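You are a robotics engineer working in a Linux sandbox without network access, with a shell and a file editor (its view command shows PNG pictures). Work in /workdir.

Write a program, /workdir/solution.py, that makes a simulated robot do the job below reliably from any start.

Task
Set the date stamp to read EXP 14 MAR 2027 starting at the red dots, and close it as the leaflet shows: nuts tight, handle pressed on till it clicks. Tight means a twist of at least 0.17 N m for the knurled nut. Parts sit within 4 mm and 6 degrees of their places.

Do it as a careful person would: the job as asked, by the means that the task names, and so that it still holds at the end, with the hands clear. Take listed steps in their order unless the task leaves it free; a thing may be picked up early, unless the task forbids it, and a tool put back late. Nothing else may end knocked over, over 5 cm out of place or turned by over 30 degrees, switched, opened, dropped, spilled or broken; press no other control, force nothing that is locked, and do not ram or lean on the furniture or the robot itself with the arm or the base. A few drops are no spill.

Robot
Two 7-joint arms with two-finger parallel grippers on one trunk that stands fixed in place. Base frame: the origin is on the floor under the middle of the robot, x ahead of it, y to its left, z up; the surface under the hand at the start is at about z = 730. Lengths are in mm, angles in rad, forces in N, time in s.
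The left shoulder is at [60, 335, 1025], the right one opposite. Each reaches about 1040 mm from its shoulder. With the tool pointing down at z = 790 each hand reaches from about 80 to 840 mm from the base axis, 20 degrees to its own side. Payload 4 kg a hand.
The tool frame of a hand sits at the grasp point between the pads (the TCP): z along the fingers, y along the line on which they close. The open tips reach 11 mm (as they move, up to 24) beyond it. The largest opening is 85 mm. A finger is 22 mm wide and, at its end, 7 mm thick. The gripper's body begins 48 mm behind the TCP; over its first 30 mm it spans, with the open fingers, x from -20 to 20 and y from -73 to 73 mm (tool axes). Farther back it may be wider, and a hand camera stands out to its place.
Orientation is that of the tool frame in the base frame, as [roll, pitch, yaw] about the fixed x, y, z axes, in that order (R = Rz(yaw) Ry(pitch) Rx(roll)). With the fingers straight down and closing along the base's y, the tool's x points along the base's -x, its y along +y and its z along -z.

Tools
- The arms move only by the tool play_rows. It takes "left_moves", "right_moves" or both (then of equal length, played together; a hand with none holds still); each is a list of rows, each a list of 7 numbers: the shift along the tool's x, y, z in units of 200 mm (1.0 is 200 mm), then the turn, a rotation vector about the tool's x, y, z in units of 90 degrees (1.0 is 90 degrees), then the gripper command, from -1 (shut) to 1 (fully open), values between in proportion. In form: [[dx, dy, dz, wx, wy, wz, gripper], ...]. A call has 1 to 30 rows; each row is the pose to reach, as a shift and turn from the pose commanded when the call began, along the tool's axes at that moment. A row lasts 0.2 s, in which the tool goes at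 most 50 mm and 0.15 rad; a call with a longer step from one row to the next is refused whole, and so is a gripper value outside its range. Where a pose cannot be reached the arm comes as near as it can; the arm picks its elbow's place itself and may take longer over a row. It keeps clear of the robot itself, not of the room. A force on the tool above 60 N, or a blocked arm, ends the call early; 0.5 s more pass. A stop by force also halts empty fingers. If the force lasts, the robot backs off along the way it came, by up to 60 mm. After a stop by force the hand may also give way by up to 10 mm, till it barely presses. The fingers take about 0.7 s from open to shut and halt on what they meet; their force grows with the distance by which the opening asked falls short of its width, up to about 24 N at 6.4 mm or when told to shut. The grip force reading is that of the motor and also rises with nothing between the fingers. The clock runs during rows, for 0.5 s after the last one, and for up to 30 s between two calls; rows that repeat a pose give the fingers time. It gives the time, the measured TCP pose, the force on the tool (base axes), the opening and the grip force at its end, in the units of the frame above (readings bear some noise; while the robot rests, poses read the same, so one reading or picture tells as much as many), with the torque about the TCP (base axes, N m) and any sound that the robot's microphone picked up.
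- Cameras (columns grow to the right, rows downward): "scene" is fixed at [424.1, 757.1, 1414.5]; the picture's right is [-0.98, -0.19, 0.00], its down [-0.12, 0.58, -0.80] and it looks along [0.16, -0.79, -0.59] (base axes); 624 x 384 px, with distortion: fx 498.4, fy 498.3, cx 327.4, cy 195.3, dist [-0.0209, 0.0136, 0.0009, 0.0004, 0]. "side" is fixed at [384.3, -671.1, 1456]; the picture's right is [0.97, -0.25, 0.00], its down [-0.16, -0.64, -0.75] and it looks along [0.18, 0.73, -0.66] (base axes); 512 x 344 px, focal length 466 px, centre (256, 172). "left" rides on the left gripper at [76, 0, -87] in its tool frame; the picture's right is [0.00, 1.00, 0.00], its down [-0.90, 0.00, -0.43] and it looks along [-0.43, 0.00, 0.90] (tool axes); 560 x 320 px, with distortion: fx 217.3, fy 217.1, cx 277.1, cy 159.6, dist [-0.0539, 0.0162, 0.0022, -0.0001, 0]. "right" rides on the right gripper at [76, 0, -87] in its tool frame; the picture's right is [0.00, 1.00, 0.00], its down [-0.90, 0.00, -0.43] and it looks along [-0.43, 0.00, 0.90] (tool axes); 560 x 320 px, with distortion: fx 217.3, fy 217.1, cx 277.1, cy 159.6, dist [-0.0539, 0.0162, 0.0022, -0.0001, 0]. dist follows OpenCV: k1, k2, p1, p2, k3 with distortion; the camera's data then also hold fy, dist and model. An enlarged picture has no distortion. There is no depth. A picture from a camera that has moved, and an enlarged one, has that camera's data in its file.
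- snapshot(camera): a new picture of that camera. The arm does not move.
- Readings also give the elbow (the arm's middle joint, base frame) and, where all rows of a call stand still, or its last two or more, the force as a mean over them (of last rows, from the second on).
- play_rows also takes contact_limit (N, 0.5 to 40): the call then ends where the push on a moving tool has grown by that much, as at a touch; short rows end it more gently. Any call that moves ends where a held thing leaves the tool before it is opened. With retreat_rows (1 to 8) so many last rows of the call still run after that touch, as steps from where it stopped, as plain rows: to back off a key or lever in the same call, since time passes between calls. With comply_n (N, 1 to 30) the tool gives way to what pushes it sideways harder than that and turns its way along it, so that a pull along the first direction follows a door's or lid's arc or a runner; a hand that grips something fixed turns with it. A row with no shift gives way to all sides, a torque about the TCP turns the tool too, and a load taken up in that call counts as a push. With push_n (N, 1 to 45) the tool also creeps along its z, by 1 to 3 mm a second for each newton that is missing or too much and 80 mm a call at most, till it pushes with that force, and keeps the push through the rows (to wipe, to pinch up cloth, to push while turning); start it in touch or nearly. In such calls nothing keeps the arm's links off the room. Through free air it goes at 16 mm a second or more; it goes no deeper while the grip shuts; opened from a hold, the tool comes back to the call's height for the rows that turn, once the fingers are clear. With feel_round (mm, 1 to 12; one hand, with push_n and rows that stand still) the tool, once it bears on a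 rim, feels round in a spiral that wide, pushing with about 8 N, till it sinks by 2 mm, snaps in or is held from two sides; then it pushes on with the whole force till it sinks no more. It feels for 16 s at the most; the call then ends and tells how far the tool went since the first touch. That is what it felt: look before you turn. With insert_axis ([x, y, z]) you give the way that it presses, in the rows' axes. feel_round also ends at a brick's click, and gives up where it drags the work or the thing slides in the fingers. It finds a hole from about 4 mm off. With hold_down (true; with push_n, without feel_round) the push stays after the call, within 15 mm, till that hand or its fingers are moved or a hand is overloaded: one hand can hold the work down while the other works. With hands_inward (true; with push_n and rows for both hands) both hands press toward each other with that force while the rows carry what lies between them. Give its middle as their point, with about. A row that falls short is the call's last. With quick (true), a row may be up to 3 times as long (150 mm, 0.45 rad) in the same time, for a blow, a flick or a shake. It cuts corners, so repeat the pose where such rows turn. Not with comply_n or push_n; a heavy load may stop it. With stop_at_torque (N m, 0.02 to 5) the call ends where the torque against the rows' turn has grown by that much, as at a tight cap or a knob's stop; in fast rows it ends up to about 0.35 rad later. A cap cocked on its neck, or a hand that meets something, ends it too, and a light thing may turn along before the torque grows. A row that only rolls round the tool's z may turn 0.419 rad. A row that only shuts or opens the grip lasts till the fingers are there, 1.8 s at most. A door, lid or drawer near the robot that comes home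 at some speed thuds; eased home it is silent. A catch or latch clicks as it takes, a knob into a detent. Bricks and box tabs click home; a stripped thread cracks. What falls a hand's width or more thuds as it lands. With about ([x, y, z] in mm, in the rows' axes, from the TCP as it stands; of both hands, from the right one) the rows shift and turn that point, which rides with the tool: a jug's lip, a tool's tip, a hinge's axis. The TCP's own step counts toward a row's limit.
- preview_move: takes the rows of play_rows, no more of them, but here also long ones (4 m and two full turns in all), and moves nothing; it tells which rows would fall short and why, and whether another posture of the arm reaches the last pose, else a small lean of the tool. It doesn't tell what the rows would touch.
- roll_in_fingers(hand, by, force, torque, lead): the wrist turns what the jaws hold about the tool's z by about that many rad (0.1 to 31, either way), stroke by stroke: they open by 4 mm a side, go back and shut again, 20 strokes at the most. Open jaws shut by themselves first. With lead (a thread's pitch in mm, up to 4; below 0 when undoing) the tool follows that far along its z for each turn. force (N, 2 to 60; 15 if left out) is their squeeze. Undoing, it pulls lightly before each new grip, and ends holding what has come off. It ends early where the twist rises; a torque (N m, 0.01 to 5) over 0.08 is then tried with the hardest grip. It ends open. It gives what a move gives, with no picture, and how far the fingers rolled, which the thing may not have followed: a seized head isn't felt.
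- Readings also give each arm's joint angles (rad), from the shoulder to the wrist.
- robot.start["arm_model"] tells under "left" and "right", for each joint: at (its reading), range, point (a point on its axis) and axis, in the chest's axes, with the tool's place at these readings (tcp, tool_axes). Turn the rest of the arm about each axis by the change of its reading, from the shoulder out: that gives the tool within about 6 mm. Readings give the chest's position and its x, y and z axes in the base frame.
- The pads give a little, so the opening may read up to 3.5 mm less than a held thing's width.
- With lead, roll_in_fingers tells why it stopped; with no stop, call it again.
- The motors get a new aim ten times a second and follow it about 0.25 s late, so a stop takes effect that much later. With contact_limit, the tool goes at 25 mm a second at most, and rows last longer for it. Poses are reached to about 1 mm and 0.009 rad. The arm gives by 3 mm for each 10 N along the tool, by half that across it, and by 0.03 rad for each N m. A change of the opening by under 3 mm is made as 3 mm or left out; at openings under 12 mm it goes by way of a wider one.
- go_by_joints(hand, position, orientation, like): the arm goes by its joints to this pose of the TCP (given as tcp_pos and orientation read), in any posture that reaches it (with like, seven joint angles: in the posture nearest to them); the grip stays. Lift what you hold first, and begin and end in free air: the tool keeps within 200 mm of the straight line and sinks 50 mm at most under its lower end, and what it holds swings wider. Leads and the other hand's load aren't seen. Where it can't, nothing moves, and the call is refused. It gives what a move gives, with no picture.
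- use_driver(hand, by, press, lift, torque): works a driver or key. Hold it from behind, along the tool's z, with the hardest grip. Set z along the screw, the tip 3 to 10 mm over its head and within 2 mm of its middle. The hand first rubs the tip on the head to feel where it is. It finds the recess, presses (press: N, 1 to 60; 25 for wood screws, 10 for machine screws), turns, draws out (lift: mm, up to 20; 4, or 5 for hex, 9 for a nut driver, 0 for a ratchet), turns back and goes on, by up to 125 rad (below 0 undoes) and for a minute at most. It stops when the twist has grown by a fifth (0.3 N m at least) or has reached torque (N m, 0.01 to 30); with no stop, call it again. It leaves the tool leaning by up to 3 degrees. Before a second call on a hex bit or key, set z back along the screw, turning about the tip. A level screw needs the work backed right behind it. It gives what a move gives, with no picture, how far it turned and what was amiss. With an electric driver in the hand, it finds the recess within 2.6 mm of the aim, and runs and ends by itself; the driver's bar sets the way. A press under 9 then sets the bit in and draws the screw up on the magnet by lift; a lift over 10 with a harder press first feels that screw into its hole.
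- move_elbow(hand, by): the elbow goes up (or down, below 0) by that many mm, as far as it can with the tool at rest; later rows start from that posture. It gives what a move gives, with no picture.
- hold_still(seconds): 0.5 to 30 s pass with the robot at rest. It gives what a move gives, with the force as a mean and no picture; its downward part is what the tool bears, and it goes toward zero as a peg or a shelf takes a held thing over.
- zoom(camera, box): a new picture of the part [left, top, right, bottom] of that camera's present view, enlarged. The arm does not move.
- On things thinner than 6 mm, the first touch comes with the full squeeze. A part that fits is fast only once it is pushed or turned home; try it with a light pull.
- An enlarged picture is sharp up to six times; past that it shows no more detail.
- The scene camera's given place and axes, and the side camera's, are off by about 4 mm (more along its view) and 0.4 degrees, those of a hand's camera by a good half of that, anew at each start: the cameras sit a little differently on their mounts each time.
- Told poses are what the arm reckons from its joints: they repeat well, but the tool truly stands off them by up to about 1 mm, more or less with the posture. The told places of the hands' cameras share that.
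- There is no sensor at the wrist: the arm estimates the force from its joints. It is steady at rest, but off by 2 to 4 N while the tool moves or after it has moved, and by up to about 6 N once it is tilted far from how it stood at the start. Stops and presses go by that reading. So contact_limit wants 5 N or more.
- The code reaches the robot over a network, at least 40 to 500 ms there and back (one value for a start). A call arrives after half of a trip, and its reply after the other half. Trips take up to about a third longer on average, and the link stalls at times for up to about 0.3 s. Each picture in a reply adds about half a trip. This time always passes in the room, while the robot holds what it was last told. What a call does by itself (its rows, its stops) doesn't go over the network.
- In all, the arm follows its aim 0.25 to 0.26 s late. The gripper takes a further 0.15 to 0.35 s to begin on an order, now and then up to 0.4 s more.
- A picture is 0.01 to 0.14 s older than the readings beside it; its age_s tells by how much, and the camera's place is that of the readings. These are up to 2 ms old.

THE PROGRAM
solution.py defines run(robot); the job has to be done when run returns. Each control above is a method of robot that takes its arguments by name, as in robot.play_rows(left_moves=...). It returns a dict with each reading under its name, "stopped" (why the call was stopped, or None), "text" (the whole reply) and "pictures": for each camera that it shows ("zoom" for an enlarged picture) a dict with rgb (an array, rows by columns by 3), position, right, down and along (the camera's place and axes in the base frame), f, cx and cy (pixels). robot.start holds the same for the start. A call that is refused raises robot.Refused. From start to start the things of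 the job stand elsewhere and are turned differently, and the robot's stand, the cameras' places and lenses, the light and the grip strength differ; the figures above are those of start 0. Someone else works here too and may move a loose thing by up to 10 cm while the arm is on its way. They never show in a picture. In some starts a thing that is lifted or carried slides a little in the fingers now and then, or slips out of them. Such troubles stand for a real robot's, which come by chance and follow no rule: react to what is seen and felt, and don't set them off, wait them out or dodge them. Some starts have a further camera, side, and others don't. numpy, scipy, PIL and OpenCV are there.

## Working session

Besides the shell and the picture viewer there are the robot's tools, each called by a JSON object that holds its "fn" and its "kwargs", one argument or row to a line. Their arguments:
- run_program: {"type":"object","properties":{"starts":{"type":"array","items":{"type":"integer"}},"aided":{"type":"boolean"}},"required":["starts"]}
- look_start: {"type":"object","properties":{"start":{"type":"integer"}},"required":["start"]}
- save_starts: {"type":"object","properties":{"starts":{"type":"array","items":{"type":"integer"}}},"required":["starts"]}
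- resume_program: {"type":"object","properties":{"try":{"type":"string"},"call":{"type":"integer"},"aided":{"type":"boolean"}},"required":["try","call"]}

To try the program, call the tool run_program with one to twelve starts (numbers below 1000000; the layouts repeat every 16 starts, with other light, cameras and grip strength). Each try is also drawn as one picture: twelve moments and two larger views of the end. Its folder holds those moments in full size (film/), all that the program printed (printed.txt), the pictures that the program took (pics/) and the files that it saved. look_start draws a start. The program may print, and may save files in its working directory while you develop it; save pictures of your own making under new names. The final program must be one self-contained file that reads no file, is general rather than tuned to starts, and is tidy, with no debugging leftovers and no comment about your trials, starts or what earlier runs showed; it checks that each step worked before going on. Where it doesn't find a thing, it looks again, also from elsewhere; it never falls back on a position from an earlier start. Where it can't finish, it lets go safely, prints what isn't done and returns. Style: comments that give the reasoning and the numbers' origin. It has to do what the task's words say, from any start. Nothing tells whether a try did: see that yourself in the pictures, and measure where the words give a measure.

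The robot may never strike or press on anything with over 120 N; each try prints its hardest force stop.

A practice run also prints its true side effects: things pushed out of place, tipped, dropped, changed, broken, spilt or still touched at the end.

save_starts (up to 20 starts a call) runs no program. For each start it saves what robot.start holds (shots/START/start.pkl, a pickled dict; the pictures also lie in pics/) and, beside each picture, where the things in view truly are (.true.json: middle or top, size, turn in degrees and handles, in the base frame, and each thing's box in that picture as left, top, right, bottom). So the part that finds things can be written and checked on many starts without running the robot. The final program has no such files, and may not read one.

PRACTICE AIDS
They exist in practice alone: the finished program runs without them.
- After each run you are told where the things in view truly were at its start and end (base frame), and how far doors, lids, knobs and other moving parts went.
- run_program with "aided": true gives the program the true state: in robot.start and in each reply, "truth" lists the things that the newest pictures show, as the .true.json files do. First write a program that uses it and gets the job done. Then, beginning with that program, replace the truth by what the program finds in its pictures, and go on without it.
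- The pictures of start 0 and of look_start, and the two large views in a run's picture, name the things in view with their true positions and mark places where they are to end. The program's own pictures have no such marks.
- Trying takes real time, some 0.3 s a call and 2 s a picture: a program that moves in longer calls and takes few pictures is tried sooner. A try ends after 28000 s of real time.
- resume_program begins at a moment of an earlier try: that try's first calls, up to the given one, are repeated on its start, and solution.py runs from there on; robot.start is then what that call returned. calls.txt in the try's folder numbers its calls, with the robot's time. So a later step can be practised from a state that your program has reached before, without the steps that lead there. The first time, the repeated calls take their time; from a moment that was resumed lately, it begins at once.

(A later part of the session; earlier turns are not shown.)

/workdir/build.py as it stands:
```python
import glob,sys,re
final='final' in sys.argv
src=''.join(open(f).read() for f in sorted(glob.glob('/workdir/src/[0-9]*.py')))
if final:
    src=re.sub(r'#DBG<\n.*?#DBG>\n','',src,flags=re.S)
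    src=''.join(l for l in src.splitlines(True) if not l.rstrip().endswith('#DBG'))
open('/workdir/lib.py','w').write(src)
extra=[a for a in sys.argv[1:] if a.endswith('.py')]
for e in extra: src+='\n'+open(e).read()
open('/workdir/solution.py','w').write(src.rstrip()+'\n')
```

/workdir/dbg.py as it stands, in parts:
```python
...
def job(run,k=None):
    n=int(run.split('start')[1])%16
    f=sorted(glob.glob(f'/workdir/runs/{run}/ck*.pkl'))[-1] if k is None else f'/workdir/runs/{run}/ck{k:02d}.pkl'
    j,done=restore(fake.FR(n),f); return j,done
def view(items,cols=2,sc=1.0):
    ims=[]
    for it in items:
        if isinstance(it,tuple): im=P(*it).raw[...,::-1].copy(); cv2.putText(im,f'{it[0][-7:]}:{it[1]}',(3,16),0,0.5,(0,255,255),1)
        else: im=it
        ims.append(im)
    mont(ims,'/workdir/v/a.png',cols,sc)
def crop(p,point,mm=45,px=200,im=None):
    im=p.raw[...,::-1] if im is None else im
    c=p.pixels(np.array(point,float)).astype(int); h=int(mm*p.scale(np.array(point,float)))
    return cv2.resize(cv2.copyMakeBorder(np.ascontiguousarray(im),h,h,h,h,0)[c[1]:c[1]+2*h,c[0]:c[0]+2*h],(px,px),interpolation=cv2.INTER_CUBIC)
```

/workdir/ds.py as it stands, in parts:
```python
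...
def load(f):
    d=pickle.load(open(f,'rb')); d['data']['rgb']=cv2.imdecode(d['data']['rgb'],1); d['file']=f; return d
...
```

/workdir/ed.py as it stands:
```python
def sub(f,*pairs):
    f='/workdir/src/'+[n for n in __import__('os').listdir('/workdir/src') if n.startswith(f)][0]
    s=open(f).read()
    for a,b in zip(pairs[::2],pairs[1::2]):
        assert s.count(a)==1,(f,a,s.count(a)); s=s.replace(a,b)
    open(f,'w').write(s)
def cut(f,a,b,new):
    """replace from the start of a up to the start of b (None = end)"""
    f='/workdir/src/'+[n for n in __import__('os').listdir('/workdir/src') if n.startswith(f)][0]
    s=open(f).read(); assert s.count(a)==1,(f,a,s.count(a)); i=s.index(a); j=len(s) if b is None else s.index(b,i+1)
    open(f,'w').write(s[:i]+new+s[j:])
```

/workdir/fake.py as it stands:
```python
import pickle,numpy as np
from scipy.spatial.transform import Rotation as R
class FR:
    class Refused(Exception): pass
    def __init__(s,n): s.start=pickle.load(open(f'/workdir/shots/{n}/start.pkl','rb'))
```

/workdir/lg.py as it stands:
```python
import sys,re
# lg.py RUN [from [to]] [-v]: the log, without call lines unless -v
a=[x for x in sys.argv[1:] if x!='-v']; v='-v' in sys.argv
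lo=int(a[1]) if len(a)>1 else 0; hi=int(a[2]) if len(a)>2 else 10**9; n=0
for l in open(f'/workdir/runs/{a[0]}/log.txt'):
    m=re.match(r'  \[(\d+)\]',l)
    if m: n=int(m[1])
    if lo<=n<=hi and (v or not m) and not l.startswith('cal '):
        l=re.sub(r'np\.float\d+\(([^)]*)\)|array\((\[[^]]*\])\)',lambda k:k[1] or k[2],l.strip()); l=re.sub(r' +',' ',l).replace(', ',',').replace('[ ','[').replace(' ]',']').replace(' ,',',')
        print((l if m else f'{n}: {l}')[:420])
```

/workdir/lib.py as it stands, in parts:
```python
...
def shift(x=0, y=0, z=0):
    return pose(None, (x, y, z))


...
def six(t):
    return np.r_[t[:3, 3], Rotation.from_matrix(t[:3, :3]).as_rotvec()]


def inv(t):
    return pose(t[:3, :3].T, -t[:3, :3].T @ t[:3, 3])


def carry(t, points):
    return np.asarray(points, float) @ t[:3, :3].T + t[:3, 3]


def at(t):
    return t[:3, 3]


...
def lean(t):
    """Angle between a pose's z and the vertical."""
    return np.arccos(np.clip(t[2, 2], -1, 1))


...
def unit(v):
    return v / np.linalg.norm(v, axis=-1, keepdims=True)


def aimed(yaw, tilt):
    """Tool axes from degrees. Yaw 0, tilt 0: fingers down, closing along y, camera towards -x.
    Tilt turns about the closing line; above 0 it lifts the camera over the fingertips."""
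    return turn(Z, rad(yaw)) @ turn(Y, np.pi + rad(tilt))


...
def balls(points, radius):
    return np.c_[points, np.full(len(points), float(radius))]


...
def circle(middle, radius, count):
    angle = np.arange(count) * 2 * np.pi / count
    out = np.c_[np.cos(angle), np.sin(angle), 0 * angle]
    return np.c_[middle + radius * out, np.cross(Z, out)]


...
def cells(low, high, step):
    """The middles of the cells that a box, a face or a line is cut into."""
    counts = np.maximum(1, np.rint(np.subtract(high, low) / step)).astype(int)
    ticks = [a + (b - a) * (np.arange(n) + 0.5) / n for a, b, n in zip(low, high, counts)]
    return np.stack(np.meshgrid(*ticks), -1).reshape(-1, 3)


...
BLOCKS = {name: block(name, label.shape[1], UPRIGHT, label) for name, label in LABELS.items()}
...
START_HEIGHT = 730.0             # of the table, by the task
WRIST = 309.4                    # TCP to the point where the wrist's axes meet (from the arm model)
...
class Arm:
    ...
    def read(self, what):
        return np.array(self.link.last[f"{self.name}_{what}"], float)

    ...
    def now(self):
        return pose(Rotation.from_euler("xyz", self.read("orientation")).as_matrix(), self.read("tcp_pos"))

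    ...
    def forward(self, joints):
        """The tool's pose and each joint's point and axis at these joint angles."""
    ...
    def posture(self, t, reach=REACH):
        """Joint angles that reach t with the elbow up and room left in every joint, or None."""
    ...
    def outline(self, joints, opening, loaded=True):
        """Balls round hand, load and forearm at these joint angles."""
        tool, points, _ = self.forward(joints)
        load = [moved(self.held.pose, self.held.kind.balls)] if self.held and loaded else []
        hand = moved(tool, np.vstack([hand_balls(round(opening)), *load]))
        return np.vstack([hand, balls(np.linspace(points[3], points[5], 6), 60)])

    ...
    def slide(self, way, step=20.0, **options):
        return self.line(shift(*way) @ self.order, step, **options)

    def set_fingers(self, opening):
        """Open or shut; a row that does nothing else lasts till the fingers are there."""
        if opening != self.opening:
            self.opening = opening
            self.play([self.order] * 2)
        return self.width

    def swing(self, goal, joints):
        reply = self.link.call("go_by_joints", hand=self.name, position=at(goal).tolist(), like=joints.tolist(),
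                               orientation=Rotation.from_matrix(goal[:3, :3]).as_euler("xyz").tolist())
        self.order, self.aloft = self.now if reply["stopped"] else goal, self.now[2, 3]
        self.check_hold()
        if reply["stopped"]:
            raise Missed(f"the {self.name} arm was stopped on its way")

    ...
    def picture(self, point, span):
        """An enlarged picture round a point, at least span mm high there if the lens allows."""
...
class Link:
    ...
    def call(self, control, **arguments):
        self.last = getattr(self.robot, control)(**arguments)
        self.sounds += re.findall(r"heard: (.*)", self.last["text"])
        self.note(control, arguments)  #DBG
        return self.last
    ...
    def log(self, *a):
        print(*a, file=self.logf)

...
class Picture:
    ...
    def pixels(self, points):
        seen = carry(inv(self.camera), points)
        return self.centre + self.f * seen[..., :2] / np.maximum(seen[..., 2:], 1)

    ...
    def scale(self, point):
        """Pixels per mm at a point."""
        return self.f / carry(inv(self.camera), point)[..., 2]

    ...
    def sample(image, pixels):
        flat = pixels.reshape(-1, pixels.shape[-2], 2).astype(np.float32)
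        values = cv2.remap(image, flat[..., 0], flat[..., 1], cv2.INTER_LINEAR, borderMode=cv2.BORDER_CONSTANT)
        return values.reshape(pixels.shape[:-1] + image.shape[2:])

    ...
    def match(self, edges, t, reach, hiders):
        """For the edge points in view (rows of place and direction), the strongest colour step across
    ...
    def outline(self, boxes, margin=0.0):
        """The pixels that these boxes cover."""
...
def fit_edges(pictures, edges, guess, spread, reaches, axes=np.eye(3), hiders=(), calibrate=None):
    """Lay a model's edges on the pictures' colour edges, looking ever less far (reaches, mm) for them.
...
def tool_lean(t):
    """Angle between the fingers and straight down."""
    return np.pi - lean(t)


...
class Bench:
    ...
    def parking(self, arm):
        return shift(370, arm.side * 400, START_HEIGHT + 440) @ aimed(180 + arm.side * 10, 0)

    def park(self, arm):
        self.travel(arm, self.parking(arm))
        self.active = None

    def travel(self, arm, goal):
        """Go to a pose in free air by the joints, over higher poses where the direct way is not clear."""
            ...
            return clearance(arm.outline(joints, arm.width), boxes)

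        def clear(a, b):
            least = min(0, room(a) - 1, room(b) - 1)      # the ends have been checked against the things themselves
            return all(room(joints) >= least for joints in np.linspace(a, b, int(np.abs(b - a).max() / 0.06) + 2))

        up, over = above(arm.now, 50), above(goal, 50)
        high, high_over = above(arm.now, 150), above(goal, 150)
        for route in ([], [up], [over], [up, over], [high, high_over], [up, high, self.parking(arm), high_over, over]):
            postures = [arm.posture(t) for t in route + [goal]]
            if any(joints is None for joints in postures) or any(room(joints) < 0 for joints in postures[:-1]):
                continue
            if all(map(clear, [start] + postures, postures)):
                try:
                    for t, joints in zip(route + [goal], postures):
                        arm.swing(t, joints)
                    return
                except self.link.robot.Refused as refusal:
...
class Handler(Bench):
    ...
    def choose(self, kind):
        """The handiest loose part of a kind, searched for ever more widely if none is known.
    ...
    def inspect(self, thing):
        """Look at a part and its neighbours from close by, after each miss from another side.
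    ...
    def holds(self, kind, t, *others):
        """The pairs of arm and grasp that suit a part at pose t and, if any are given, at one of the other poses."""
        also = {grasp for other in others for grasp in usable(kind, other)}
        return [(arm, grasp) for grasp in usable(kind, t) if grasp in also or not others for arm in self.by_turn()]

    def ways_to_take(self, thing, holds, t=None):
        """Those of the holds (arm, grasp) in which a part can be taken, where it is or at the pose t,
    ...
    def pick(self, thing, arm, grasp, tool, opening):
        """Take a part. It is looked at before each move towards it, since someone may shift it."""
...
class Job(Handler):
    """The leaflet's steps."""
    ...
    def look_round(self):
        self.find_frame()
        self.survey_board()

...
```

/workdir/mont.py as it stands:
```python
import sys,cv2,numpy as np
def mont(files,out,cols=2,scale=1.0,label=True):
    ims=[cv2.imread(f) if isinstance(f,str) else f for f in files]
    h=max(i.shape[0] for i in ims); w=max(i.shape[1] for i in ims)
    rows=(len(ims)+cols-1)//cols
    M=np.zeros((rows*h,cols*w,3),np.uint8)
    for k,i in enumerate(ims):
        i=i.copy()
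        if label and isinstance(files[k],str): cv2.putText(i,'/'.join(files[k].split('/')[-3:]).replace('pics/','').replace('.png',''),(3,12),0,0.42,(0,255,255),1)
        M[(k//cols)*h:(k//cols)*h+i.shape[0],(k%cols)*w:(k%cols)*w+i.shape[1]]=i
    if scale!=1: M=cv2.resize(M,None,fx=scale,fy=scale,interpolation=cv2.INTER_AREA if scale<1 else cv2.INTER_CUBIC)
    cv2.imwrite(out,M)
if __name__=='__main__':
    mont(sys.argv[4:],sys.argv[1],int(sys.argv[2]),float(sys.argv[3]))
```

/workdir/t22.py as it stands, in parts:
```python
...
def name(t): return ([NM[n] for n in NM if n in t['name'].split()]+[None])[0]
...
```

```bash
cd /workdir && cat > /tmp/x.py <<'EOF'
import sys; sys.path.insert(0,'/workdir')
from dbg import *
import pickle,glob,re
j,_=job('025_start49')
def body(a,q):
    tool,pts,_=a.forward(q); return np.vstack([a.outline(q,40,False),balls(np.linspace(pts[1],pts[3],7),60)])
def dist(a,t):
    o=[b for b in j.arms if b is not a][0]; q=a.posture(t)
    if q is None: return None
    A=body(a,q)[-40:]; B=body(o,o.posture(j.parking(o)))[::7]; B=np.vstack([B,body(o,o.posture(j.parking(o)))[-25:]])
    return round((np.linalg.norm(A[:,None,:3]-B[:,:3],axis=-1)-A[:,None,3]-B[:,3]).min()), carry(t,(0,0,-WRIST)).round().tolist(), q[6].round(1)
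acc=[]
for f in sorted(glob.glob('/workdir/runs/02[05]*/log.txt')+glob.glob('/workdir/runs/019*/log.txt')):
    L=open(f).read().split('\n'); arm=None
    for i,l in enumerate(L):
        if l.startswith('pick'): arm=j.arms[' right ' in l]
        if l.startswith('put'):
            v=[float(x) for x in re.findall(r'-?\d+\.?\d*',l)]; k=i+1; ref=0
            while not L[k].startswith(('put','held','MISSED')): ref+=L[k].startswith('refused'); k+=1
            if v[4]>25 and ref:
                print(f[14:-8],arm.name[0],v,ref,L[k][:4],[dist(arm,shift(v[0],v[1],v[2]+65)@aimed(v[3]-180,s*v[4])) for s in (1,-1)])
    for p in glob.glob(f[:-7]+'p*.pkl'):
        d=pickle.load(open(p,'rb'))
        if d['held'] and tool_lean(d['tool'])>0.5:
            r=dist(j.arms[d['hand']=='right'],d['tool'])
            if r: acc.append((r,d['hand']))
print(sorted(acc)[:8])
EOF
python3 /tmp/x.py 2>&1 | sed 's/np.float64//g' | cut -c1-220
```

```text
019_start24 r [534.4, 94.2, 776.2, -45.0, 55.0] 6 put  [(93, [355.0, 273.0, 1019.0], (-2.2)), (427, [714.0, -85.0, 1019.0], (-1.1))]
019_start24 r [534.4, 94.2, 776.2, 135.0, 55.0] 4 put  [(402, [714.0, -85.0, 1019.0], (2.0)), (93, [355.0, 273.0, 1019.0], (0.9))]
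019_start24 r [534.4, 94.2, 776.2, -75.0, 55.0] 2 put  [None, (426, [600.0, -151.0, 1019.0], (-1.0))]
019_start24 r [534.4, 94.2, 776.2, 165.0, 55.0] 2 put  [None, (163, [290.0, 160.0, 1019.0], (0.8))]
019_start24 r [534.4, 94.2, 776.2, -105.0, 55.0] 2 put  [None, (410, [469.0, -151.0, 1019.0], (-0.4))]
019_start24 r [534.4, 94.2, 776.2, -165.0, 55.0] 2 put  [None, (256, [290.0, 29.0, 1019.0], (0.5))]
019_start24 r [594.4, 94.4, 776.2, 135.0, 55.0] 2 put  [None, (98, [415.0, 274.0, 1019.0], (1.1))]
019_start24 r [594.4, 94.4, 776.2, -75.0, 55.0] 2 put  [None, (452, [660.0, -150.0, 1019.0], (-1.1))]
019_start24 r [594.4, 94.4, 776.2, 165.0, 55.0] 2 put  [None, (178, [350.0, 160.0, 1019.0], (0.9))]
019_start24 r [594.4, 94.4, 776.2, -105.0, 55.0] 2 put  [None, (431, [529.0, -150.0, 1019.0], (-0.7))]
019_start24 r [594.4, 94.4, 776.2, -165.0, 55.0] 1 held [None, (295, [350.0, 29.0, 1019.0], (0.6))]
020_start23 r [574.5, -65.3, 777.7, -45.0, 55.0] 1 put  [(216, [395.0, 114.0, 1020.0], (-2.5)), (550, [754.0, -245.0, 1020.0], (-0.9))]
020_start23 r [533.8, 94.5, 777.7, -45.0, 55.0] 6 put  [(92, [355.0, 274.0, 1020.0], (-2.2)), (425, [713.0, -85.0, 1020.0], (-1.1))]
020_start23 r [533.8, 94.5, 777.7, 135.0, 55.0] 4 put  [(401, [713.0, -85.0, 1020.0], (2.0)), (92, [355.0, 274.0, 1020.0], (0.9))]
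020_start23 r [533.8, 94.5, 777.7, -75.0, 55.0] 2 put  [None, (425, [599.0, -150.0, 1020.0], (-1.0))]
020_start23 r [533.8, 94.5, 777.7, 165.0, 55.0] 2 put  [None, (162, [289.0, 160.0, 1020.0], (0.8))]
020_start23 r [533.8, 94.5, 777.7, -105.0, 55.0] 2 put  [None, (409, [468.0, -150.0, 1020.0], (-0.4))]
020_start23 r [533.8, 94.5, 777.7, -165.0, 55.0] 2 put  [None, (256, [289.0, 29.0, 1020.0], (0.5))]
020_start23 r [593.8, 94.8, 777.7, 135.0, 55.0] 2 put  [None, (97, [415.0, 274.0, 1020.0], (1.1))]
020_start23 r [593.8, 94.8, 777.7, -75.0, 55.0] 2 put  [None, (451, [659.0, -150.0, 1020.0], (-1.1))]
020_start23 r [593.8, 94.8, 777.7, 165.0, 55.0] 2 put  [None, (177, [349.0, 160.0, 1020.0], (0.9))]
020_start23 r [593.8, 94.8, 777.7, -105.0, 55.0] 2 put  [None, (429, [528.0, -150.0, 1020.0], (-0.7))]
020_start23 r [593.8, 94.8, 777.7, -165.0, 55.0] 2 put  [None, (294, [349.0, 29.0, 1020.0], (0.7))]
020_start23 r [533.5, 154.5, 777.7, 150.0, 55.0] 2 put  [None, (97, [314.0, 281.0, 1020.0], (1.0))]
020_start23 r [533.5, 154.5, 777.7, -60.0, 55.0] 2 put  [None, (385, [660.0, -65.0, 1020.0], (-1.1))]
020_start23 r [533.5, 154.5, 777.7, -180.0, 55.0] 2 put  [None, (158, [280.0, 154.0, 1020.0], (0.8))]
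020_start23 r [533.5, 154.5, 777.7, -105.0, 55.0] 2 put  [None, (363, [468.0, -90.0, 1020.0], (-0.4))]
020_start30 r [535.3, 195.1, 777.6, 150.0, 55.0] 2 put  [None, (78, [316.0, 322.0, 1020.0], (1.1))]
020_start30 r [535.3, 195.1, 777.6, -60.0, 55.0] 4 put  [None, (359, [662.0, -24.0, 1020.0], (-1.2))]
020_start30 r [535.3, 195.1, 777.6, -180.0, 55.0] 1 held [None, (136, [282.0, 195.0, 1020.0], (0.9))]
020_start37 l [534.7, -65.5, 777.9, -120.0, 55.0] 3 put  [(429, [661.0, 154.0, 1020.0], (2.1)), (89, [408.0, -285.0, 1020.0], (0.9))]
020_start40 r [534.4, 94.4, 777.5, -45.0, 55.0] 6 put  [(92, [355.0, 274.0, 1020.0], (-2.2)), (426, [714.0, -85.0, 1020.0], (-1.1))]
020_start40 r [534.4, 94.4, 777.5, 135.0, 55.0] 4 put  [(401, [714.0, -85.0, 1020.0], (2.0)), (92, [355.0, 274.0, 1020.0], (0.9))]
020_start40 r [534.4, 94.4, 777.5, -75.0, 55.0] 2 put  [None, (426, [600.0, -150.0, 1020.0], (-1.0))]
020_start40 r [534.4, 94.4, 777.5, 165.0, 55.0] 2 put  [None, (163, [290.0, 160.0, 1020.0], (0.8))]
020_start40 r [534.4, 94.4, 777.5, -105.0, 55.0] 2 put  [None, (409, [469.0, -150.0, 1020.0], (-0.4))]
020_start40 r [534.4, 94.4, 777.5, -165.0, 55.0] 1 held [None, (256, [290.0, 29.0, 1020.0], (0.5))]
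020_start42 r [534.4, 145.1, 777.2, 150.0, 55.0] 2 put  [None, (102, [315.0, 272.0, 1020.0], (1.0))]
020_start42 r [534.4, 145.1, 777.2, -60.0, 55.0] 4 put  [None, (392, [661.0, -74.0, 1020.0], (-1.1))]
020_start42 r [534.4, 145.1, 777.2, -180.0, 55.0] 2 put  [None, (165, [281.0, 145.0, 1020.0], (0.8))]
020_start42 r [534.4, 145.1, 777.2, -90.0, 55.0] 2 put  [None, (381, [534.0, -108.0, 1020.0], (-0.8))]
025_start48 r [535.2, 144.4, 777.1, 150.0, 55.0] 2 put  [None, (103, [316.0, 271.0, 1020.0], (1.0))]
025_start48 r [535.2, 144.4, 777.1, -60.0, 55.0] 4 put  [None, (393, [662.0, -75.0, 1020.0], (-1.1))]
025_start48 r [535.2, 144.4, 777.1, -180.0, 55.0] 2 put  [None, (166, [282.0, 144.0, 1020.0], (0.8))]
025_start48 r [535.2, 144.4, 777.1, -90.0, 55.0] 2 put  [None, (382, [535.0, -109.0, 1020.0], (-0.8))]
025_start48 r [535.2, 144.4, 777.1, -150.0, 55.0] 2 put  [None, (281, [316.0, 18.0, 1020.0], (0.5))]
025_start50 l [554.6, -15.0, 777.7, -120.0, 55.0] 3 put  [(476, [681.0, 204.0, 1020.0], (2.1)), (126, [428.0, -234.0, 1020.0], (0.8))]
025_start53 l [554.8, -65.6, 777.8, -135.0, 55.0] 3 put  [(432, [734.0, 114.0, 1020.0], (2.0)), (110, [376.0, -245.0, 1020.0], (0.9))]
[((48, [365.0, 303.0, 1052.0], (1.1)), 'right'), ((68, [301.0, 329.0, 1037.0], (1.2)), 'right'), ((68, [302.0, 332.0, 1035.0], (1.2)), 'right'), ((70, [298.0, 327.0, 1037.0], (1.1)), 'right'), ((92, [300.0, 279.0, 1036.0
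```

```bash
cd /workdir && cat > /tmp/x.py <<'EOF'
import sys; sys.path.insert(0,'/workdir')
from dbg import *
j,_=job('025_start49')
def path(a,t0,t1):
    q0,q1=a.posture(t0),a.posture(t1)
    if q0 is None or q1 is None: return None
    P=np.array([at(a.forward(q)[0]) for q in np.linspace(q0,q1,30)]); d=unit(P[-1]-P[0]); off=(P-P[0])-np.outer((P-P[0])@d,d)
    return q1.round(1), (q1-q0).round(1), round(np.linalg.norm(off,axis=1).max()), round(min(P[0,2],P[-1,2])-P[:,2].min())
r=j.arms[1]
for h,x,y in ((150,535,144),(-60,535,144),(-180,535,144),(-90,535,144),(-150,535,144),(-165,594,94),(-75,594,94)):
    print(h,path(r,j.parking(r),shift(x,y,1000)@aimed(h-180,-55)))
EOF
python3 /tmp/x.py;  python3 lg.py 025_start48 609 640 -v | cut -c1-75
```

```text
150 (array([ 1.1,  1. , -0.3,  0.8,  1.2,  1.6,  1.2]), array([ 1.6,  1. ,  0. , -0.6,  1.2, -0.1,  1.2]), 139, 0)
-60 (array([ 0.3,  1. , -0.3,  0.8, -0.7,  1.4, -1.4]), array([ 0.8,  1. ,  0. , -0.6, -0.7, -0.2, -1.4]), 89, 0)
-180 (array([ 1. ,  0.7, -0.3,  1.5,  1.4,  1.1,  1.2]), array([ 1.5,  0.7,  0. ,  0. ,  1.4, -0.6,  1.1]), 151, 0)
-90 (array([ 0.3,  0.7, -0.3,  1.5, -1. ,  0.8, -1.3]), array([ 0.8,  0.7,  0. ,  0. , -1. , -0.9, -1.4]), 64, 0)
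-150 (array([ 0.7,  0.5, -0.3,  1.8,  1.8,  0.5,  1.1]), array([ 1.2,  0.5,  0. ,  0.4,  1.8, -1.2,  1.1]), 221, 0)
-165 (array([ 0.7,  0.6, -0.3,  1.7,  1.6,  0.6,  1.2]), array([ 1.2,  0.6,  0. ,  0.3,  1.6, -1. ,  1.2]), 188, 0)
-75 (array([ 0.2,  0.9, -0.3,  1. , -0.8,  1.2, -1.4]), array([ 0.7,  0.9,  0. , -0.4, -0.8, -0.4, -1.4]), 68, 0)
[609] picture right f581.9
609: seen ([-0.01,0.22,0.],0.74,0.83)
[610] 1668.5 play_rows right p[556.5,-43.7,778.1] F[0.5,-0.5,1.9] T[-0.27,0
[611] picture right f581.9
[612] 1670.7 play_rows right p[557.2,-43.3,828.1] F[0.8,0.2,0.8] T[-0.37,0.
612: put [535.2 144.4 777.1] [150. 55.]
[613] 1672.8 go_by_joints right p[557.2,-43.4,979.0] F[-1.1,0.0,-0.1] T[-0.
613: refused it found no way there; nothing moved
[614] 1674.9 go_by_joints right p[557.6,-43.3,877.5] F[0.3,0.5,2.4] T[-0.46
[615] 1676.5 go_by_joints right p[556.7,-44.0,978.5] F[-0.6,1.2,-0.1] T[-0.
[616] 1681.5 go_by_joints right p[370.3,-400.4,1170.6] F[-0.5,-0.4,0.9] T[-
616: refused it found no way there; nothing moved
616: put [535.2 144.4 777.1] [-60. 55.]
616: refused it found no way there; nothing moved
[617] 1683.7 go_by_joints right p[370.2,-400.4,1220.6] F[-0.7,-0.7,1.2] T[0
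617: refused it found no way there; nothing moved
617: refused it found no way there; nothing moved
[618] 1685.4 go_by_joints right p[370.2,-400.4,1220.5] F[-0.8,-0.7,1.2] T[0
618: refused it found no way there; nothing moved
618: put [535.2 144.4 777.1] [-180. 55.]
618: refused it found no way there; nothing moved
618: refused it found no way there; nothing moved
618: put [535.2 144.4 777.1] [-90. 55.]
618: refused it found no way there; nothing moved
618: refused it found no way there; nothing moved
618: put [535.2 144.4 777.1] [-150. 55.]
618: refused it found no way there; nothing moved
618: refused it found no way there; nothing moved
618: put [535.2 144.4 777.1] [-120. 55.]
[619] 1699.6 go_by_joints right p[527.5,129.9,858.7] F[-1.1,2.1,1.2] T[-0.6
[620] picture right f581.9
620: held ([1.77,1.11,-0.01],[0.,0.,0.],0.86)
[621] 1703.7 play_rows right {'contact_limit': 8.0} p[527.3,128.8,808.1] F[
[622] 1705.5 play_rows right p[526.5,128.4,805.5] F[-1.4,2.3,3.3] T[-0.8,0.
[623] 1706.9 play_rows right p[518.4,112.8,847.3] F[-1.8,2.7,0.5] T[-0.56,0
[624] 1715.3 go_by_joints right p[510.1,100.4,940.5] F[-2.7,0.2,2.7] T[-0.3
[625] picture right f469.3
625: stock handle[536,145,777]/0:0.77
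625: pick handle left [535.8 145.3 777.1] [521.5 138.1 769.6] [27. 55.] 52.
[626] 1718.0 play_rows left p[370.0,399.5,1170.1] F[-0.3,0.6,0.1] T[-0.21,0
[627] 1721.8 go_by_joints right p[369.6,-400.1,1169.9] F[-0.1,0.8,2.1] T[-0
[628] 1731.1 go_by_joints left p[506.7,130.2,861.1] F[0.2,1.0,0.9] T[-0.22,
[629] 1733.7 go_by_joints left p[507.2,130.5,811.3] F[-1.9,-1.1,0.6] T[-0.2
[630] picture left f675.7
630: seen ([1.09,0.43,0.],-1.18,0.7)
[631] 1735.7 play_rows left p[507.7,131.0,781.0] F[-1.6,0.4,2.2] T[-0.58,0.
[632] 1737.5 play_rows left {'contact_limit': 8.0} p[522.4,139.1,769.1] F[-
[633] picture left f469.0
633: seen ([-0.59,-0.27,0.],-1.23,0.72)
[634] 1739.1 play_rows left p[521.8,137.6,770.8] F[-1.2,-0.6,1.1] T[-0.22,0
[635] 1740.8 play_rows left p[522.4,137.8,770.3] F[-1.3,-0.7,0.9] T[-0.23,-
[636] picture left f476.2
[637] 1743.1 play_rows left p[521.9,137.5,820.2] F[-0.6,-0.3,-1.5] T[-0.28,
[638] 1747.3 go_by_joints left p[680.1,29.4,864.3] F[0.3,-0.5,-1.0] T[-0.53
[639] picture left f475.8
639: held ([-1.51,0.59,-0.],[0.,0.,0.],0.58)
[640] picture left f354.9
640: local [0.42 -0.51 0.] 0.76
```

```bash
cd /workdir && cat > expr.py <<'EOF'
def run(robot):
    job = Job(robot); L = job.link.log
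    for arm in job.arms:
        arm.slide((0, 0, START_HEIGHT + 420 - arm.now[2, 3]), 40)
    for arm in job.arms:
        job.park(arm)
    l, r = job.arms
    def go(a, t, q=None, name=""):
        q = a.posture(t) if q is None else q
        try:
            a.swing(t, q); L("ok", name, q.round(1), a.read("joint angles").round(1)); return True
        except robot.Refused as e:
            L("refused", name, q.round(1)); return False
    def split(a, t, name):
        q0, q1 = a.read("joint angles"), a.posture(t); mid = (q0 + q1) / 2
        return go(a, a.forward(mid)[0], mid, name + " mid") and go(a, t, q1, name + " end")
    r.set_fingers(36)
    for h, z in ((150, 1000), (-60, 910), (-90, 910), (-150, 910), (-180, 910)):
        t = shift(535, 144, z) @ aimed(h - 180, -55)
        if not go(r, t, name=str(h)):
            row = six(inv(r.order) @ t) / (200, 200, 200, np.pi / 2, np.pi / 2, np.pi / 2)
            L("preview", robot.preview_move(right_moves=[[*map(float, row), 0]])["text"][:400].replace("\n", " | "))
            split(r, t, str(h))
        go(r, job.parking(r), name="park")
    go(l, shift(719, -18, 885) @ aimed(171 - 180, 10), name="49a")
    t = shift(554, -5, 885) @ aimed(90 - 180, 10)
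    if not go(l, t, name="49b"):
        split(l, t, "49b")
EOF
python3 build.py expr.py
```

```text
(no output)
```

{"fn": "run_program", "kwargs": {
  "starts": [48],
  "aided": true
}}

```text
start 48: the program crashed; ended at 76 s after 15 calls; force stops 0; side effects: none; picture: runs/026_start48/film.png
truly, at the start (base frame, mm): expiry type block middle [659.0, -268.0, 758.0], turned -38.0 degrees; figure one type block middle [650.0, -100.0, 758.0], turned -10.0 degrees; figure four type block middle [553.0, -260.0, 758.0], turned 112.0 degrees; march type block middle [508.0, -7.0, 758.0], turned -164.0 degrees; figure two type block middle [707.0, -149.0, 758.0], turned -24.0 degrees; figure zero type block middle [497.0, 248.0, 758.0], turned 35.0 degrees; figure two type block middle [631.0, 81.0, 758.0], turned 61.0 degrees; figure seven type block middle [750.0, 313.0, 758.0], turned -7.0 degrees; brass wedge middle [665.0, 285.0, 756.0], turned 176.0 degrees; clear back plate middle [772.0, 55.0, 755.0], turned 102.0 degrees; knurled nut middle [794.0, 320.0, 748.0], turned 83.0 degrees; knurled nut middle [797.0, 214.0, 748.0], turned -61.0 degrees; stamp handle middle [757.0, -116.0, 757.0], turned 86.0 degrees; figure three type block middle [645.0, -215.0, 758.0], turned -90.0 degrees; may type block middle [555.0, -140.0, 758.0], turned -95.0 degrees; orange t-shirt middle [760.0, -428.0, 752.0], its own corners (two of the hem, then the upper outer ends) [[783.0, -479.0, 733.0], [754.0, -424.0, 732.0], [822.0, -396.0, 731.0], [645.0, -472.0, 731.0]], the middle of its top edge [725.0, -383.0, 732.0], 22% lying open
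truly, at the end (base frame, mm): expiry type block middle [659.0, -268.0, 758.0], turned -38.0 degrees; figure one type block middle [650.0, -100.0, 758.0], turned -10.0 degrees; figure four type block middle [553.0, -260.0, 758.0], turned 112.0 degrees; march type block middle [508.0, -7.0, 758.0], turned -164.0 degrees; figure two type block middle [707.0, -149.0, 758.0], turned -24.0 degrees; figure zero type block middle [497.0, 248.0, 758.0], turned 35.0 degrees; figure two type block middle [631.0, 81.0, 758.0], turned 61.0 degrees; figure seven type block middle [750.0, 313.0, 758.0], turned -7.0 degrees; brass wedge middle [665.0, 285.0, 756.0], turned 176.0 degrees; clear back plate middle [772.0, 55.0, 755.0], turned 102.0 degrees; knurled nut middle [794.0, 320.0, 748.0], turned 83.0 degrees; knurled nut middle [797.0, 214.0, 748.0], turned -61.0 degrees; stamp handle middle [757.0, -116.0, 757.0], turned 86.0 degrees
Traceback (most recent call last):
  File "solution.py", line 1951, in run
    go(l, shift(719, -18, 885) @ aimed(171 - 180, 10), name="49a")
    ~~^^^^^^^^^^^^^^^^^^^^^^^^^^^^^^^^^^^^^^^^^^^^^^^^^^^^^^^^^^^^
  File "solution.py", line 1937, in go
    a.swing(t, q); L("ok", name, q.round(1), a.read("joint angles").round(1)); return True
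    ~~~~~~~^^^^^^
  File "solution.py", line 570, in swing
    reply = self.link.call("go_by_joints", hand=self.name, position=at(goal).tolist(), like=joints.tolist(),
                                                                                            ^^^^^^^^^^^^^
AttributeError: 'NoneType' object has no attribute 'tolist'
```

```bash
cd /workdir && python3 lg.py 026_start48
```

```text
6: ok 150 [1.1 1. -0.3 0.8 1.2 1.6 1.2] [1.1 1. -0.3 0.8 1.2 1.6 1.2]
7: ok park [-0.5 0. -0.3 1.4 0. 1.7 0.] [-0.4 0. -0.2 1.4 0. 1.7 0.]
8: ok -60 [0.3 1.1 -0.3 0.9 -0.7 1.3 -1.2] [0.3 1.1 -0.3 0.9 -0.7 1.3 -1.2]
9: ok park [-0.5 0. -0.3 1.4 0. 1.7 0.] [-0.4 0. -0.2 1.4 0. 1.7 0.]
10: ok -90 [0.3 0.8 -0.3 1.6 -1.2 0.7 -1.] [0.3 0.8 -0.3 1.6 -1.2 0.7 -1.]
11: ok park [-0.5 0. -0.3 1.4 0. 1.7 0.] [-0.4 0. -0.2 1.4 0. 1.7 0.]
12: ok -150 [0.7 0.7 -0.3 1.9 2.2 0.6 0.7] [0.7 0.7 -0.3 1.9 2.2 0.6 0.7]
13: ok park [-0.5 0. -0.3 1.4 0. 1.7 0.] [-0.3 0. -0.1 1.4 0. 1.7 0.1]
14: ok -180 [1. 0.8 -0.3 1.6 1.5 1. 1.] [0.9 0.8 -0.3 1.6 1.5 1. 1.]
15: ok park [-0.5 0. -0.3 1.4 0. 1.7 0.] [-0.4 0. -0.2 1.4 0. 1.7 0.1]
```

```bash
cd /workdir && cat > expr.py <<'EOF'
def run(robot):
    job = Job(robot); L = job.link.log
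    job.look_round()
    l, r = job.arms
    def go(a, t, q=None, name=""):
        q = a.posture(t) if q is None else q
        try:
            a.swing(t, q); L("ok", name, q.round(1), round(np.degrees(lean(a.now @ a.held.pose)))); return True
        except robot.Refused as e:
            L("refused", name, q.round(1)); return False
    def split(a, t, q1, name, n=2):
        q0 = a.read("joint angles"); mid = (q0 + q1) / 2
        if go(a, t, q1, name): return True
        return n > 0 and split(a, a.forward(mid)[0], mid, name + "a", n - 1) and split(a, t, q1, name + "b", n - 1)
    thing = job.inspect(job.choose(BLOCKS["1"]))
    way = next(job.ways_to_take(thing, [h for h in job.holds(thing.kind, thing.pose) if h[0] is r]))
    job.pick(thing, *way)
    home = shift(560, -50, 950) @ aimed(180, 0)
    job.travel(r, home)
    for h, tilt in ((150, -55), (-60, -55), (-90, -55), (-150, -55), (-60, 55), (0, 55), (100, 0), (140, 0)):
        t = shift(535, 144, 950) @ aimed(h - 180, tilt)
        if r.posture(t) is not None:
            split(r, t, r.posture(t), f"{h}/{tilt}")
            split(r, home, r.posture(home), "home")
    for a, b in ((120, -120), (100, -100), (80, -80), (140, -140)):
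        for h in (a, b):
            t = shift(560, -50, 950) @ aimed(h - 180 + 30, 0)
            if r.posture(t) is not None:
                split(r, t, r.posture(t), f"roll{h}")
EOF
python3 build.py expr.py
```

```text
(no output)
```

{"fn": "run_program", "kwargs": {
  "starts": [48],
  "aided": true
}}

```text
start 48: the program ran to its end; ended at 367 s after 116 calls; force stops 0; side effects: stamp type1 is still touched; picture: runs/027_start48/film.png
truly, at the start (base frame, mm): expiry type block middle [659.0, -268.0, 758.0], turned -38.0 degrees; figure one type block middle [650.0, -100.0, 758.0], turned -10.0 degrees; figure four type block middle [553.0, -260.0, 758.0], turned 112.0 degrees; march type block middle [508.0, -7.0, 758.0], turned -164.0 degrees; figure two type block middle [707.0, -149.0, 758.0], turned -24.0 degrees; figure zero type block middle [497.0, 248.0, 758.0], turned 35.0 degrees; figure two type block middle [631.0, 81.0, 758.0], turned 61.0 degrees; figure seven type block middle [750.0, 313.0, 758.0], turned -7.0 degrees; brass wedge middle [665.0, 285.0, 756.0], turned 176.0 degrees; clear back plate middle [772.0, 55.0, 755.0], turned 102.0 degrees; knurled nut middle [794.0, 320.0, 748.0], turned 83.0 degrees; knurled nut middle [797.0, 214.0, 748.0], turned -61.0 degrees; stamp handle middle [757.0, -116.0, 757.0], turned 86.0 degrees; figure three type block middle [645.0, -215.0, 758.0], turned -90.0 degrees; may type block middle [555.0, -140.0, 758.0], turned -95.0 degrees; orange t-shirt middle [760.0, -428.0, 752.0], its own corners (two of the hem, then the upper outer ends) [[783.0, -479.0, 733.0], [754.0, -424.0, 732.0], [822.0, -396.0, 731.0], [645.0, -472.0, 731.0]], the middle of its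 top edge [725.0, -383.0, 732.0], 22% lying open
truly, at the end (base frame, mm): expiry type block middle [659.0, -268.0, 758.0], turned -38.0 degrees; figure one type block middle [561.0, -48.0, 926.0], turned 70.0 degrees; figure four type block middle [553.0, -260.0, 758.0], turned 112.0 degrees; march type block middle [508.0, -7.0, 758.0], turned -164.0 degrees; figure two type block middle [707.0, -149.0, 758.0], turned -24.0 degrees; figure zero type block middle [497.0, 248.0, 758.0], turned 35.0 degrees; figure two type block middle [631.0, 81.0, 758.0], turned 61.0 degrees; figure seven type block middle [750.0, 313.0, 758.0], turned -7.0 degrees; brass wedge middle [665.0, 285.0, 756.0], turned 176.0 degrees; clear back plate middle [772.0, 55.0, 755.0], turned 102.0 degrees; knurled nut middle [794.0, 320.0, 748.0], turned 83.0 degrees; knurled nut middle [797.0, 214.0, 748.0], turned -61.0 degrees; stamp handle middle [757.0, -116.0, 757.0], turned 86.0 degrees; may type block middle [555.0, -140.0, 758.0], turned -95.0 degrees; figure five type block middle [565.0, 60.0, 758.0], turned -87.0 degrees; stamp frame middle [695.0, 25.0, 772.0], turned -90.0 degrees
```

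```bash
cd /workdir && python3 lg.py 027_start48 | grep -E "ok|refused"
```

```text
86: refused 150/-55 [1.1 1.1 -0.3 0.9 1.2 1.6 1.1]
87: ok 150/-55a [0.7 0.9 -0.3 1. 0.7 1.4 0.3] 27
88: ok 150/-55b [1.1 1.1 -0.3 0.9 1.2 1.6 1.1] 55
88: refused home [0.4 0.7 -0.3 1.1 0.2 1.3 -0.6]
89: ok homea [0.7 0.9 -0.3 1. 0.7 1.4 0.2] 27
90: ok homeb [0.4 0.7 -0.3 1.1 0.2 1.3 -0.6] 0
91: ok -60/-55 [0.3 1.1 -0.3 0.9 -0.7 1.4 -1.3] 55
92: ok home [0.4 0.7 -0.3 1.1 0.2 1.3 -0.6] 0
93: ok -90/-55 [0.3 0.8 -0.3 1.5 -1.1 0.7 -1.2] 55
94: ok home [0.4 0.7 -0.3 1.1 0.2 1.3 -0.6] 0
94: refused -150/-55 [0.7 0.6 -0.3 1.9 2.1 0.5 0.9]
95: ok -150/-55a [0.6 0.7 -0.3 1.5 1.1 0.9 0.1] 43
96: ok -150/-55b [0.7 0.6 -0.3 1.9 2.1 0.5 0.9] 55
96: refused home [0.4 0.7 -0.3 1.1 0.2 1.3 -0.6]
97: ok homea [0.5 0.7 -0.3 1.5 1.1 0.9 0.1] 43
98: ok homeb [0.4 0.7 -0.3 1.1 0.2 1.3 -0.6] 0
99: ok 0/55 [1. 0.8 -0.3 1.5 1.5 1. -2.1] 55
100: ok home [0.4 0.7 -0.3 1.1 0.2 1.3 -0.6] 0
101: ok 100/0 [0.7 1. -0.3 0.5 0.3 1.6 0.9] 0
102: ok home [0.4 0.7 -0.3 1.1 0.2 1.3 -0.6] 0
103: ok 140/0 [0.7 1. -0.3 0.5 0.3 1.6 1.6] 0
104: ok home [0.4 0.7 -0.3 1.1 0.2 1.3 -0.6] 0
105: ok roll120 [0.4 0.7 -0.3 1.1 0.2 1.3 2.] 0
106: ok roll-120 [0.4 0.7 -0.3 1.1 0.2 1.3 -2.2] 0
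107: ok roll100 [0.4 0.7 -0.3 1.1 0.2 1.3 1.6] 0
108: ok roll-100 [0.4 0.7 -0.3 1.1 0.2 1.3 -1.9] 0
109: ok roll80 [0.4 0.7 -0.3 1.1 0.2 1.3 1.3] 0
110: ok roll-80 [0.4 0.7 -0.3 1.1 0.2 1.3 -1.5] 0
111: ok roll140 [0.4 0.7 -0.3 1.1 0.2 1.3 2.3] 0
112: ok roll-140 [0.4 0.7 -0.3 1.1 0.2 1.3 -2.6] 0
```

```bash
cd /workdir && cat > e6.py <<'EOF'
from ed import *
cut('30','    def swing(self','        self.order, self.aloft =','''    def swing(self, goal, joints, halvings=2):
        """Go to a pose by the joints. With a load the robot refuses some wide swings, but takes their halves."""
        try:
            reply = self.link.call("go_by_joints", hand=self.name, position=at(goal).tolist(), like=joints.tolist(),
                                   orientation=Rotation.from_matrix(goal[:3, :3]).as_euler("xyz").tolist())
        except self.link.robot.Refused:
            if not halvings:
                raise
            middle = (self.read("joint angles") + joints) / 2
            self.swing(self.forward(middle)[0], middle, halvings - 1)
            return self.swing(goal, joints, halvings - 1)
''')
sub('70','''        for route in ([], [up], [over], [up, over], [high, high_over], [up, high, self.parking(arm), high_over, over]):
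''','''        routes = [[], [up], [over], [up, over], [high, high_over]]
        if not arm.held:          # a load stays low and over the table
            routes.append([up, high, self.parking(arm), high_over, over])
        for route in routes:
''')
EOF
python3 e6.py; python3 build.py; cat > /tmp/x.py <<'EOF'
import sys; sys.path.insert(0,'/workdir')
from dbg import *
ims=[]
for n,c in ((507,(726.4,258.7)),(508,(726.4,258.7)),(511,(728,258)),(514,(729,258)),(526,(553.2,-66)),(530,(554.8,-64.5)),(533,(556,-63.5)),(490,(780.8,258.6)),(493,(781.3,258.6))):
    try: p=P('025_start56',n)
    except: continue
    im=np.clip(p.raw[...,::-1].astype(np.float32)*2.5,0,255).astype(np.uint8)
    ims.append(crop(p,(*c,752),18,240,im)); print(n,p.scale(np.array((*c,752.))).round(2),end='; ')
view(ims,4,1)
print()
for n,c in ((511,(728,258)),(514,(729,258)),(530,(554.8,-64.5)),(533,(556,-63.5))):
    p=P('025_start56',n); out=[]
    for h in (2,2.5,3,3.5,4,4.5,5):
        for r in (6.4,6.7,7,7.3,7.6,7.9):
            e=np.vstack([circle((0,0,6.5),r,40),circle((0,0,6.5),3.7,24),circle((0,0,6.5-h),11.6,48)])
            t,s=fit_edges([p],e,shift(*c,749.3),(2,2,0,0,0,0),(2.5,1.5,1,0.7)); out.append((round(s,2),h,r))
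    print(n,sorted(out)[::-1][:5])
EOF
python3 /tmp/x.py | sed 's/np.float64//g'
```

```text
508 2.26; 511 4.54; 514 4.55; 526 2.26; 530 4.57; 533 4.57; 490 2.26; 493 4.58; 
511 [((0.94), 2, 7), ((0.93), 2.5, 7), ((0.9), 3, 7.3), ((0.89), 2, 7.3), ((0.85), 2.5, 7.3)]
514 [((0.91), 2, 7), ((0.9), 2.5, 7), ((0.9), 2.5, 6.7), ((0.89), 2.5, 7.3), ((0.88), 3, 7)]
530 [((0.81), 2, 7.3), ((0.79), 2.5, 7.3), ((0.78), 2.5, 7), ((0.78), 2, 7), ((0.77), 3, 7.3)]
533 [((0.81), 2.5, 7.3), ((0.79), 3, 7.3), ((0.77), 2.5, 7), ((0.76), 3, 7), ((0.75), 3, 6.7)]
```

View /workdir/v/a.png

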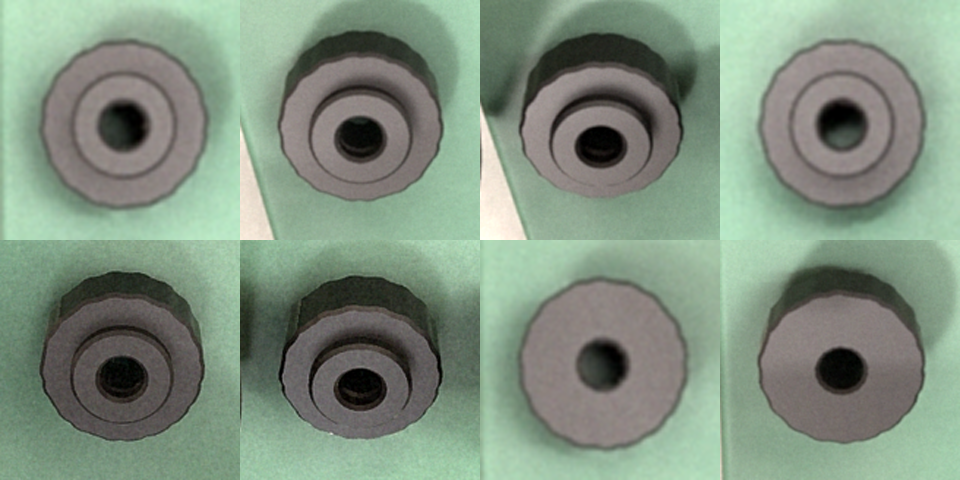

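```bash
cd /workdir && cat > t24.py <<'EOF'
from dbg import *
import re,glob
def collar(picture, t):
    middles = at(t) + 6.5 * Z + cells((-2.5, -2.5, 0), (2.5, 2.5, 0), 0.4)
    inner, rim, outer = (picture.sample(picture.rgb.mean(2), picture.pixels(middles[:, None] + circle(0, radius, 24)[:, :3])) for radius in (6, 7.4, 9))
    return np.median(1 - rim / np.maximum(1, np.minimum(inner, outer)), axis=1).max()
res=[]
for f in sorted(glob.glob('/workdir/runs/02[05]*/log.txt')+glob.glob('/workdir/runs/01[789]*/log.txt')):
    n=0; run=f.split('/')[-2]
    for l in open(f):
        m=re.match(r'  \[(\d+)\] picture',l)
        if m: n=int(m[1])
        if l.startswith('pick nut'):
            v=[float(x) for x in re.findall(r'-?\d+\.?\d*',l)][:3]
            try: p=P(run,n)
            except Exception: continue
            res.append((round(float(collar(p,shift(*v))),3),run,n,round(float(p.scale(np.array(v))),1)))
res.sort(); print(len(res),res[len(res)//2],*res[-10:],sep='\n')
for n,c in ((511,(728,258)),(514,(729,258)),(530,(554.8,-64.5)),(533,(556,-63.5)),(493,(781.3,258.6)),(496,(781.7,258.6))): print(n,round(collar(P('025_start56',n),shift(*c,749.3)),3),end='; ')
EOF
python3 t24.py
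```

```text
76
(-0.001, '020_start42', 418, 2.2)
(0.002, '025_start51', 362, 2.2)
(0.003, '017_start3', 302, 2.2)
(0.003, '019_start16', 439, 2.2)
(0.003, '025_start53', 400, 3.2)
(0.004, '019_start16', 474, 3.2)
(0.005, '020_start45', 382, 2.2)
(0.005, '025_start61', 449, 2.2)
(0.007, '020_start37', 467, 3.1)
(0.155, '025_start56', 508, 2.2)
(0.173, '025_start56', 526, 2.2)
511 0.365; 514 0.436; 530 0.325; 533 0.458; 493 -0.003; 496 -0.008; 
```

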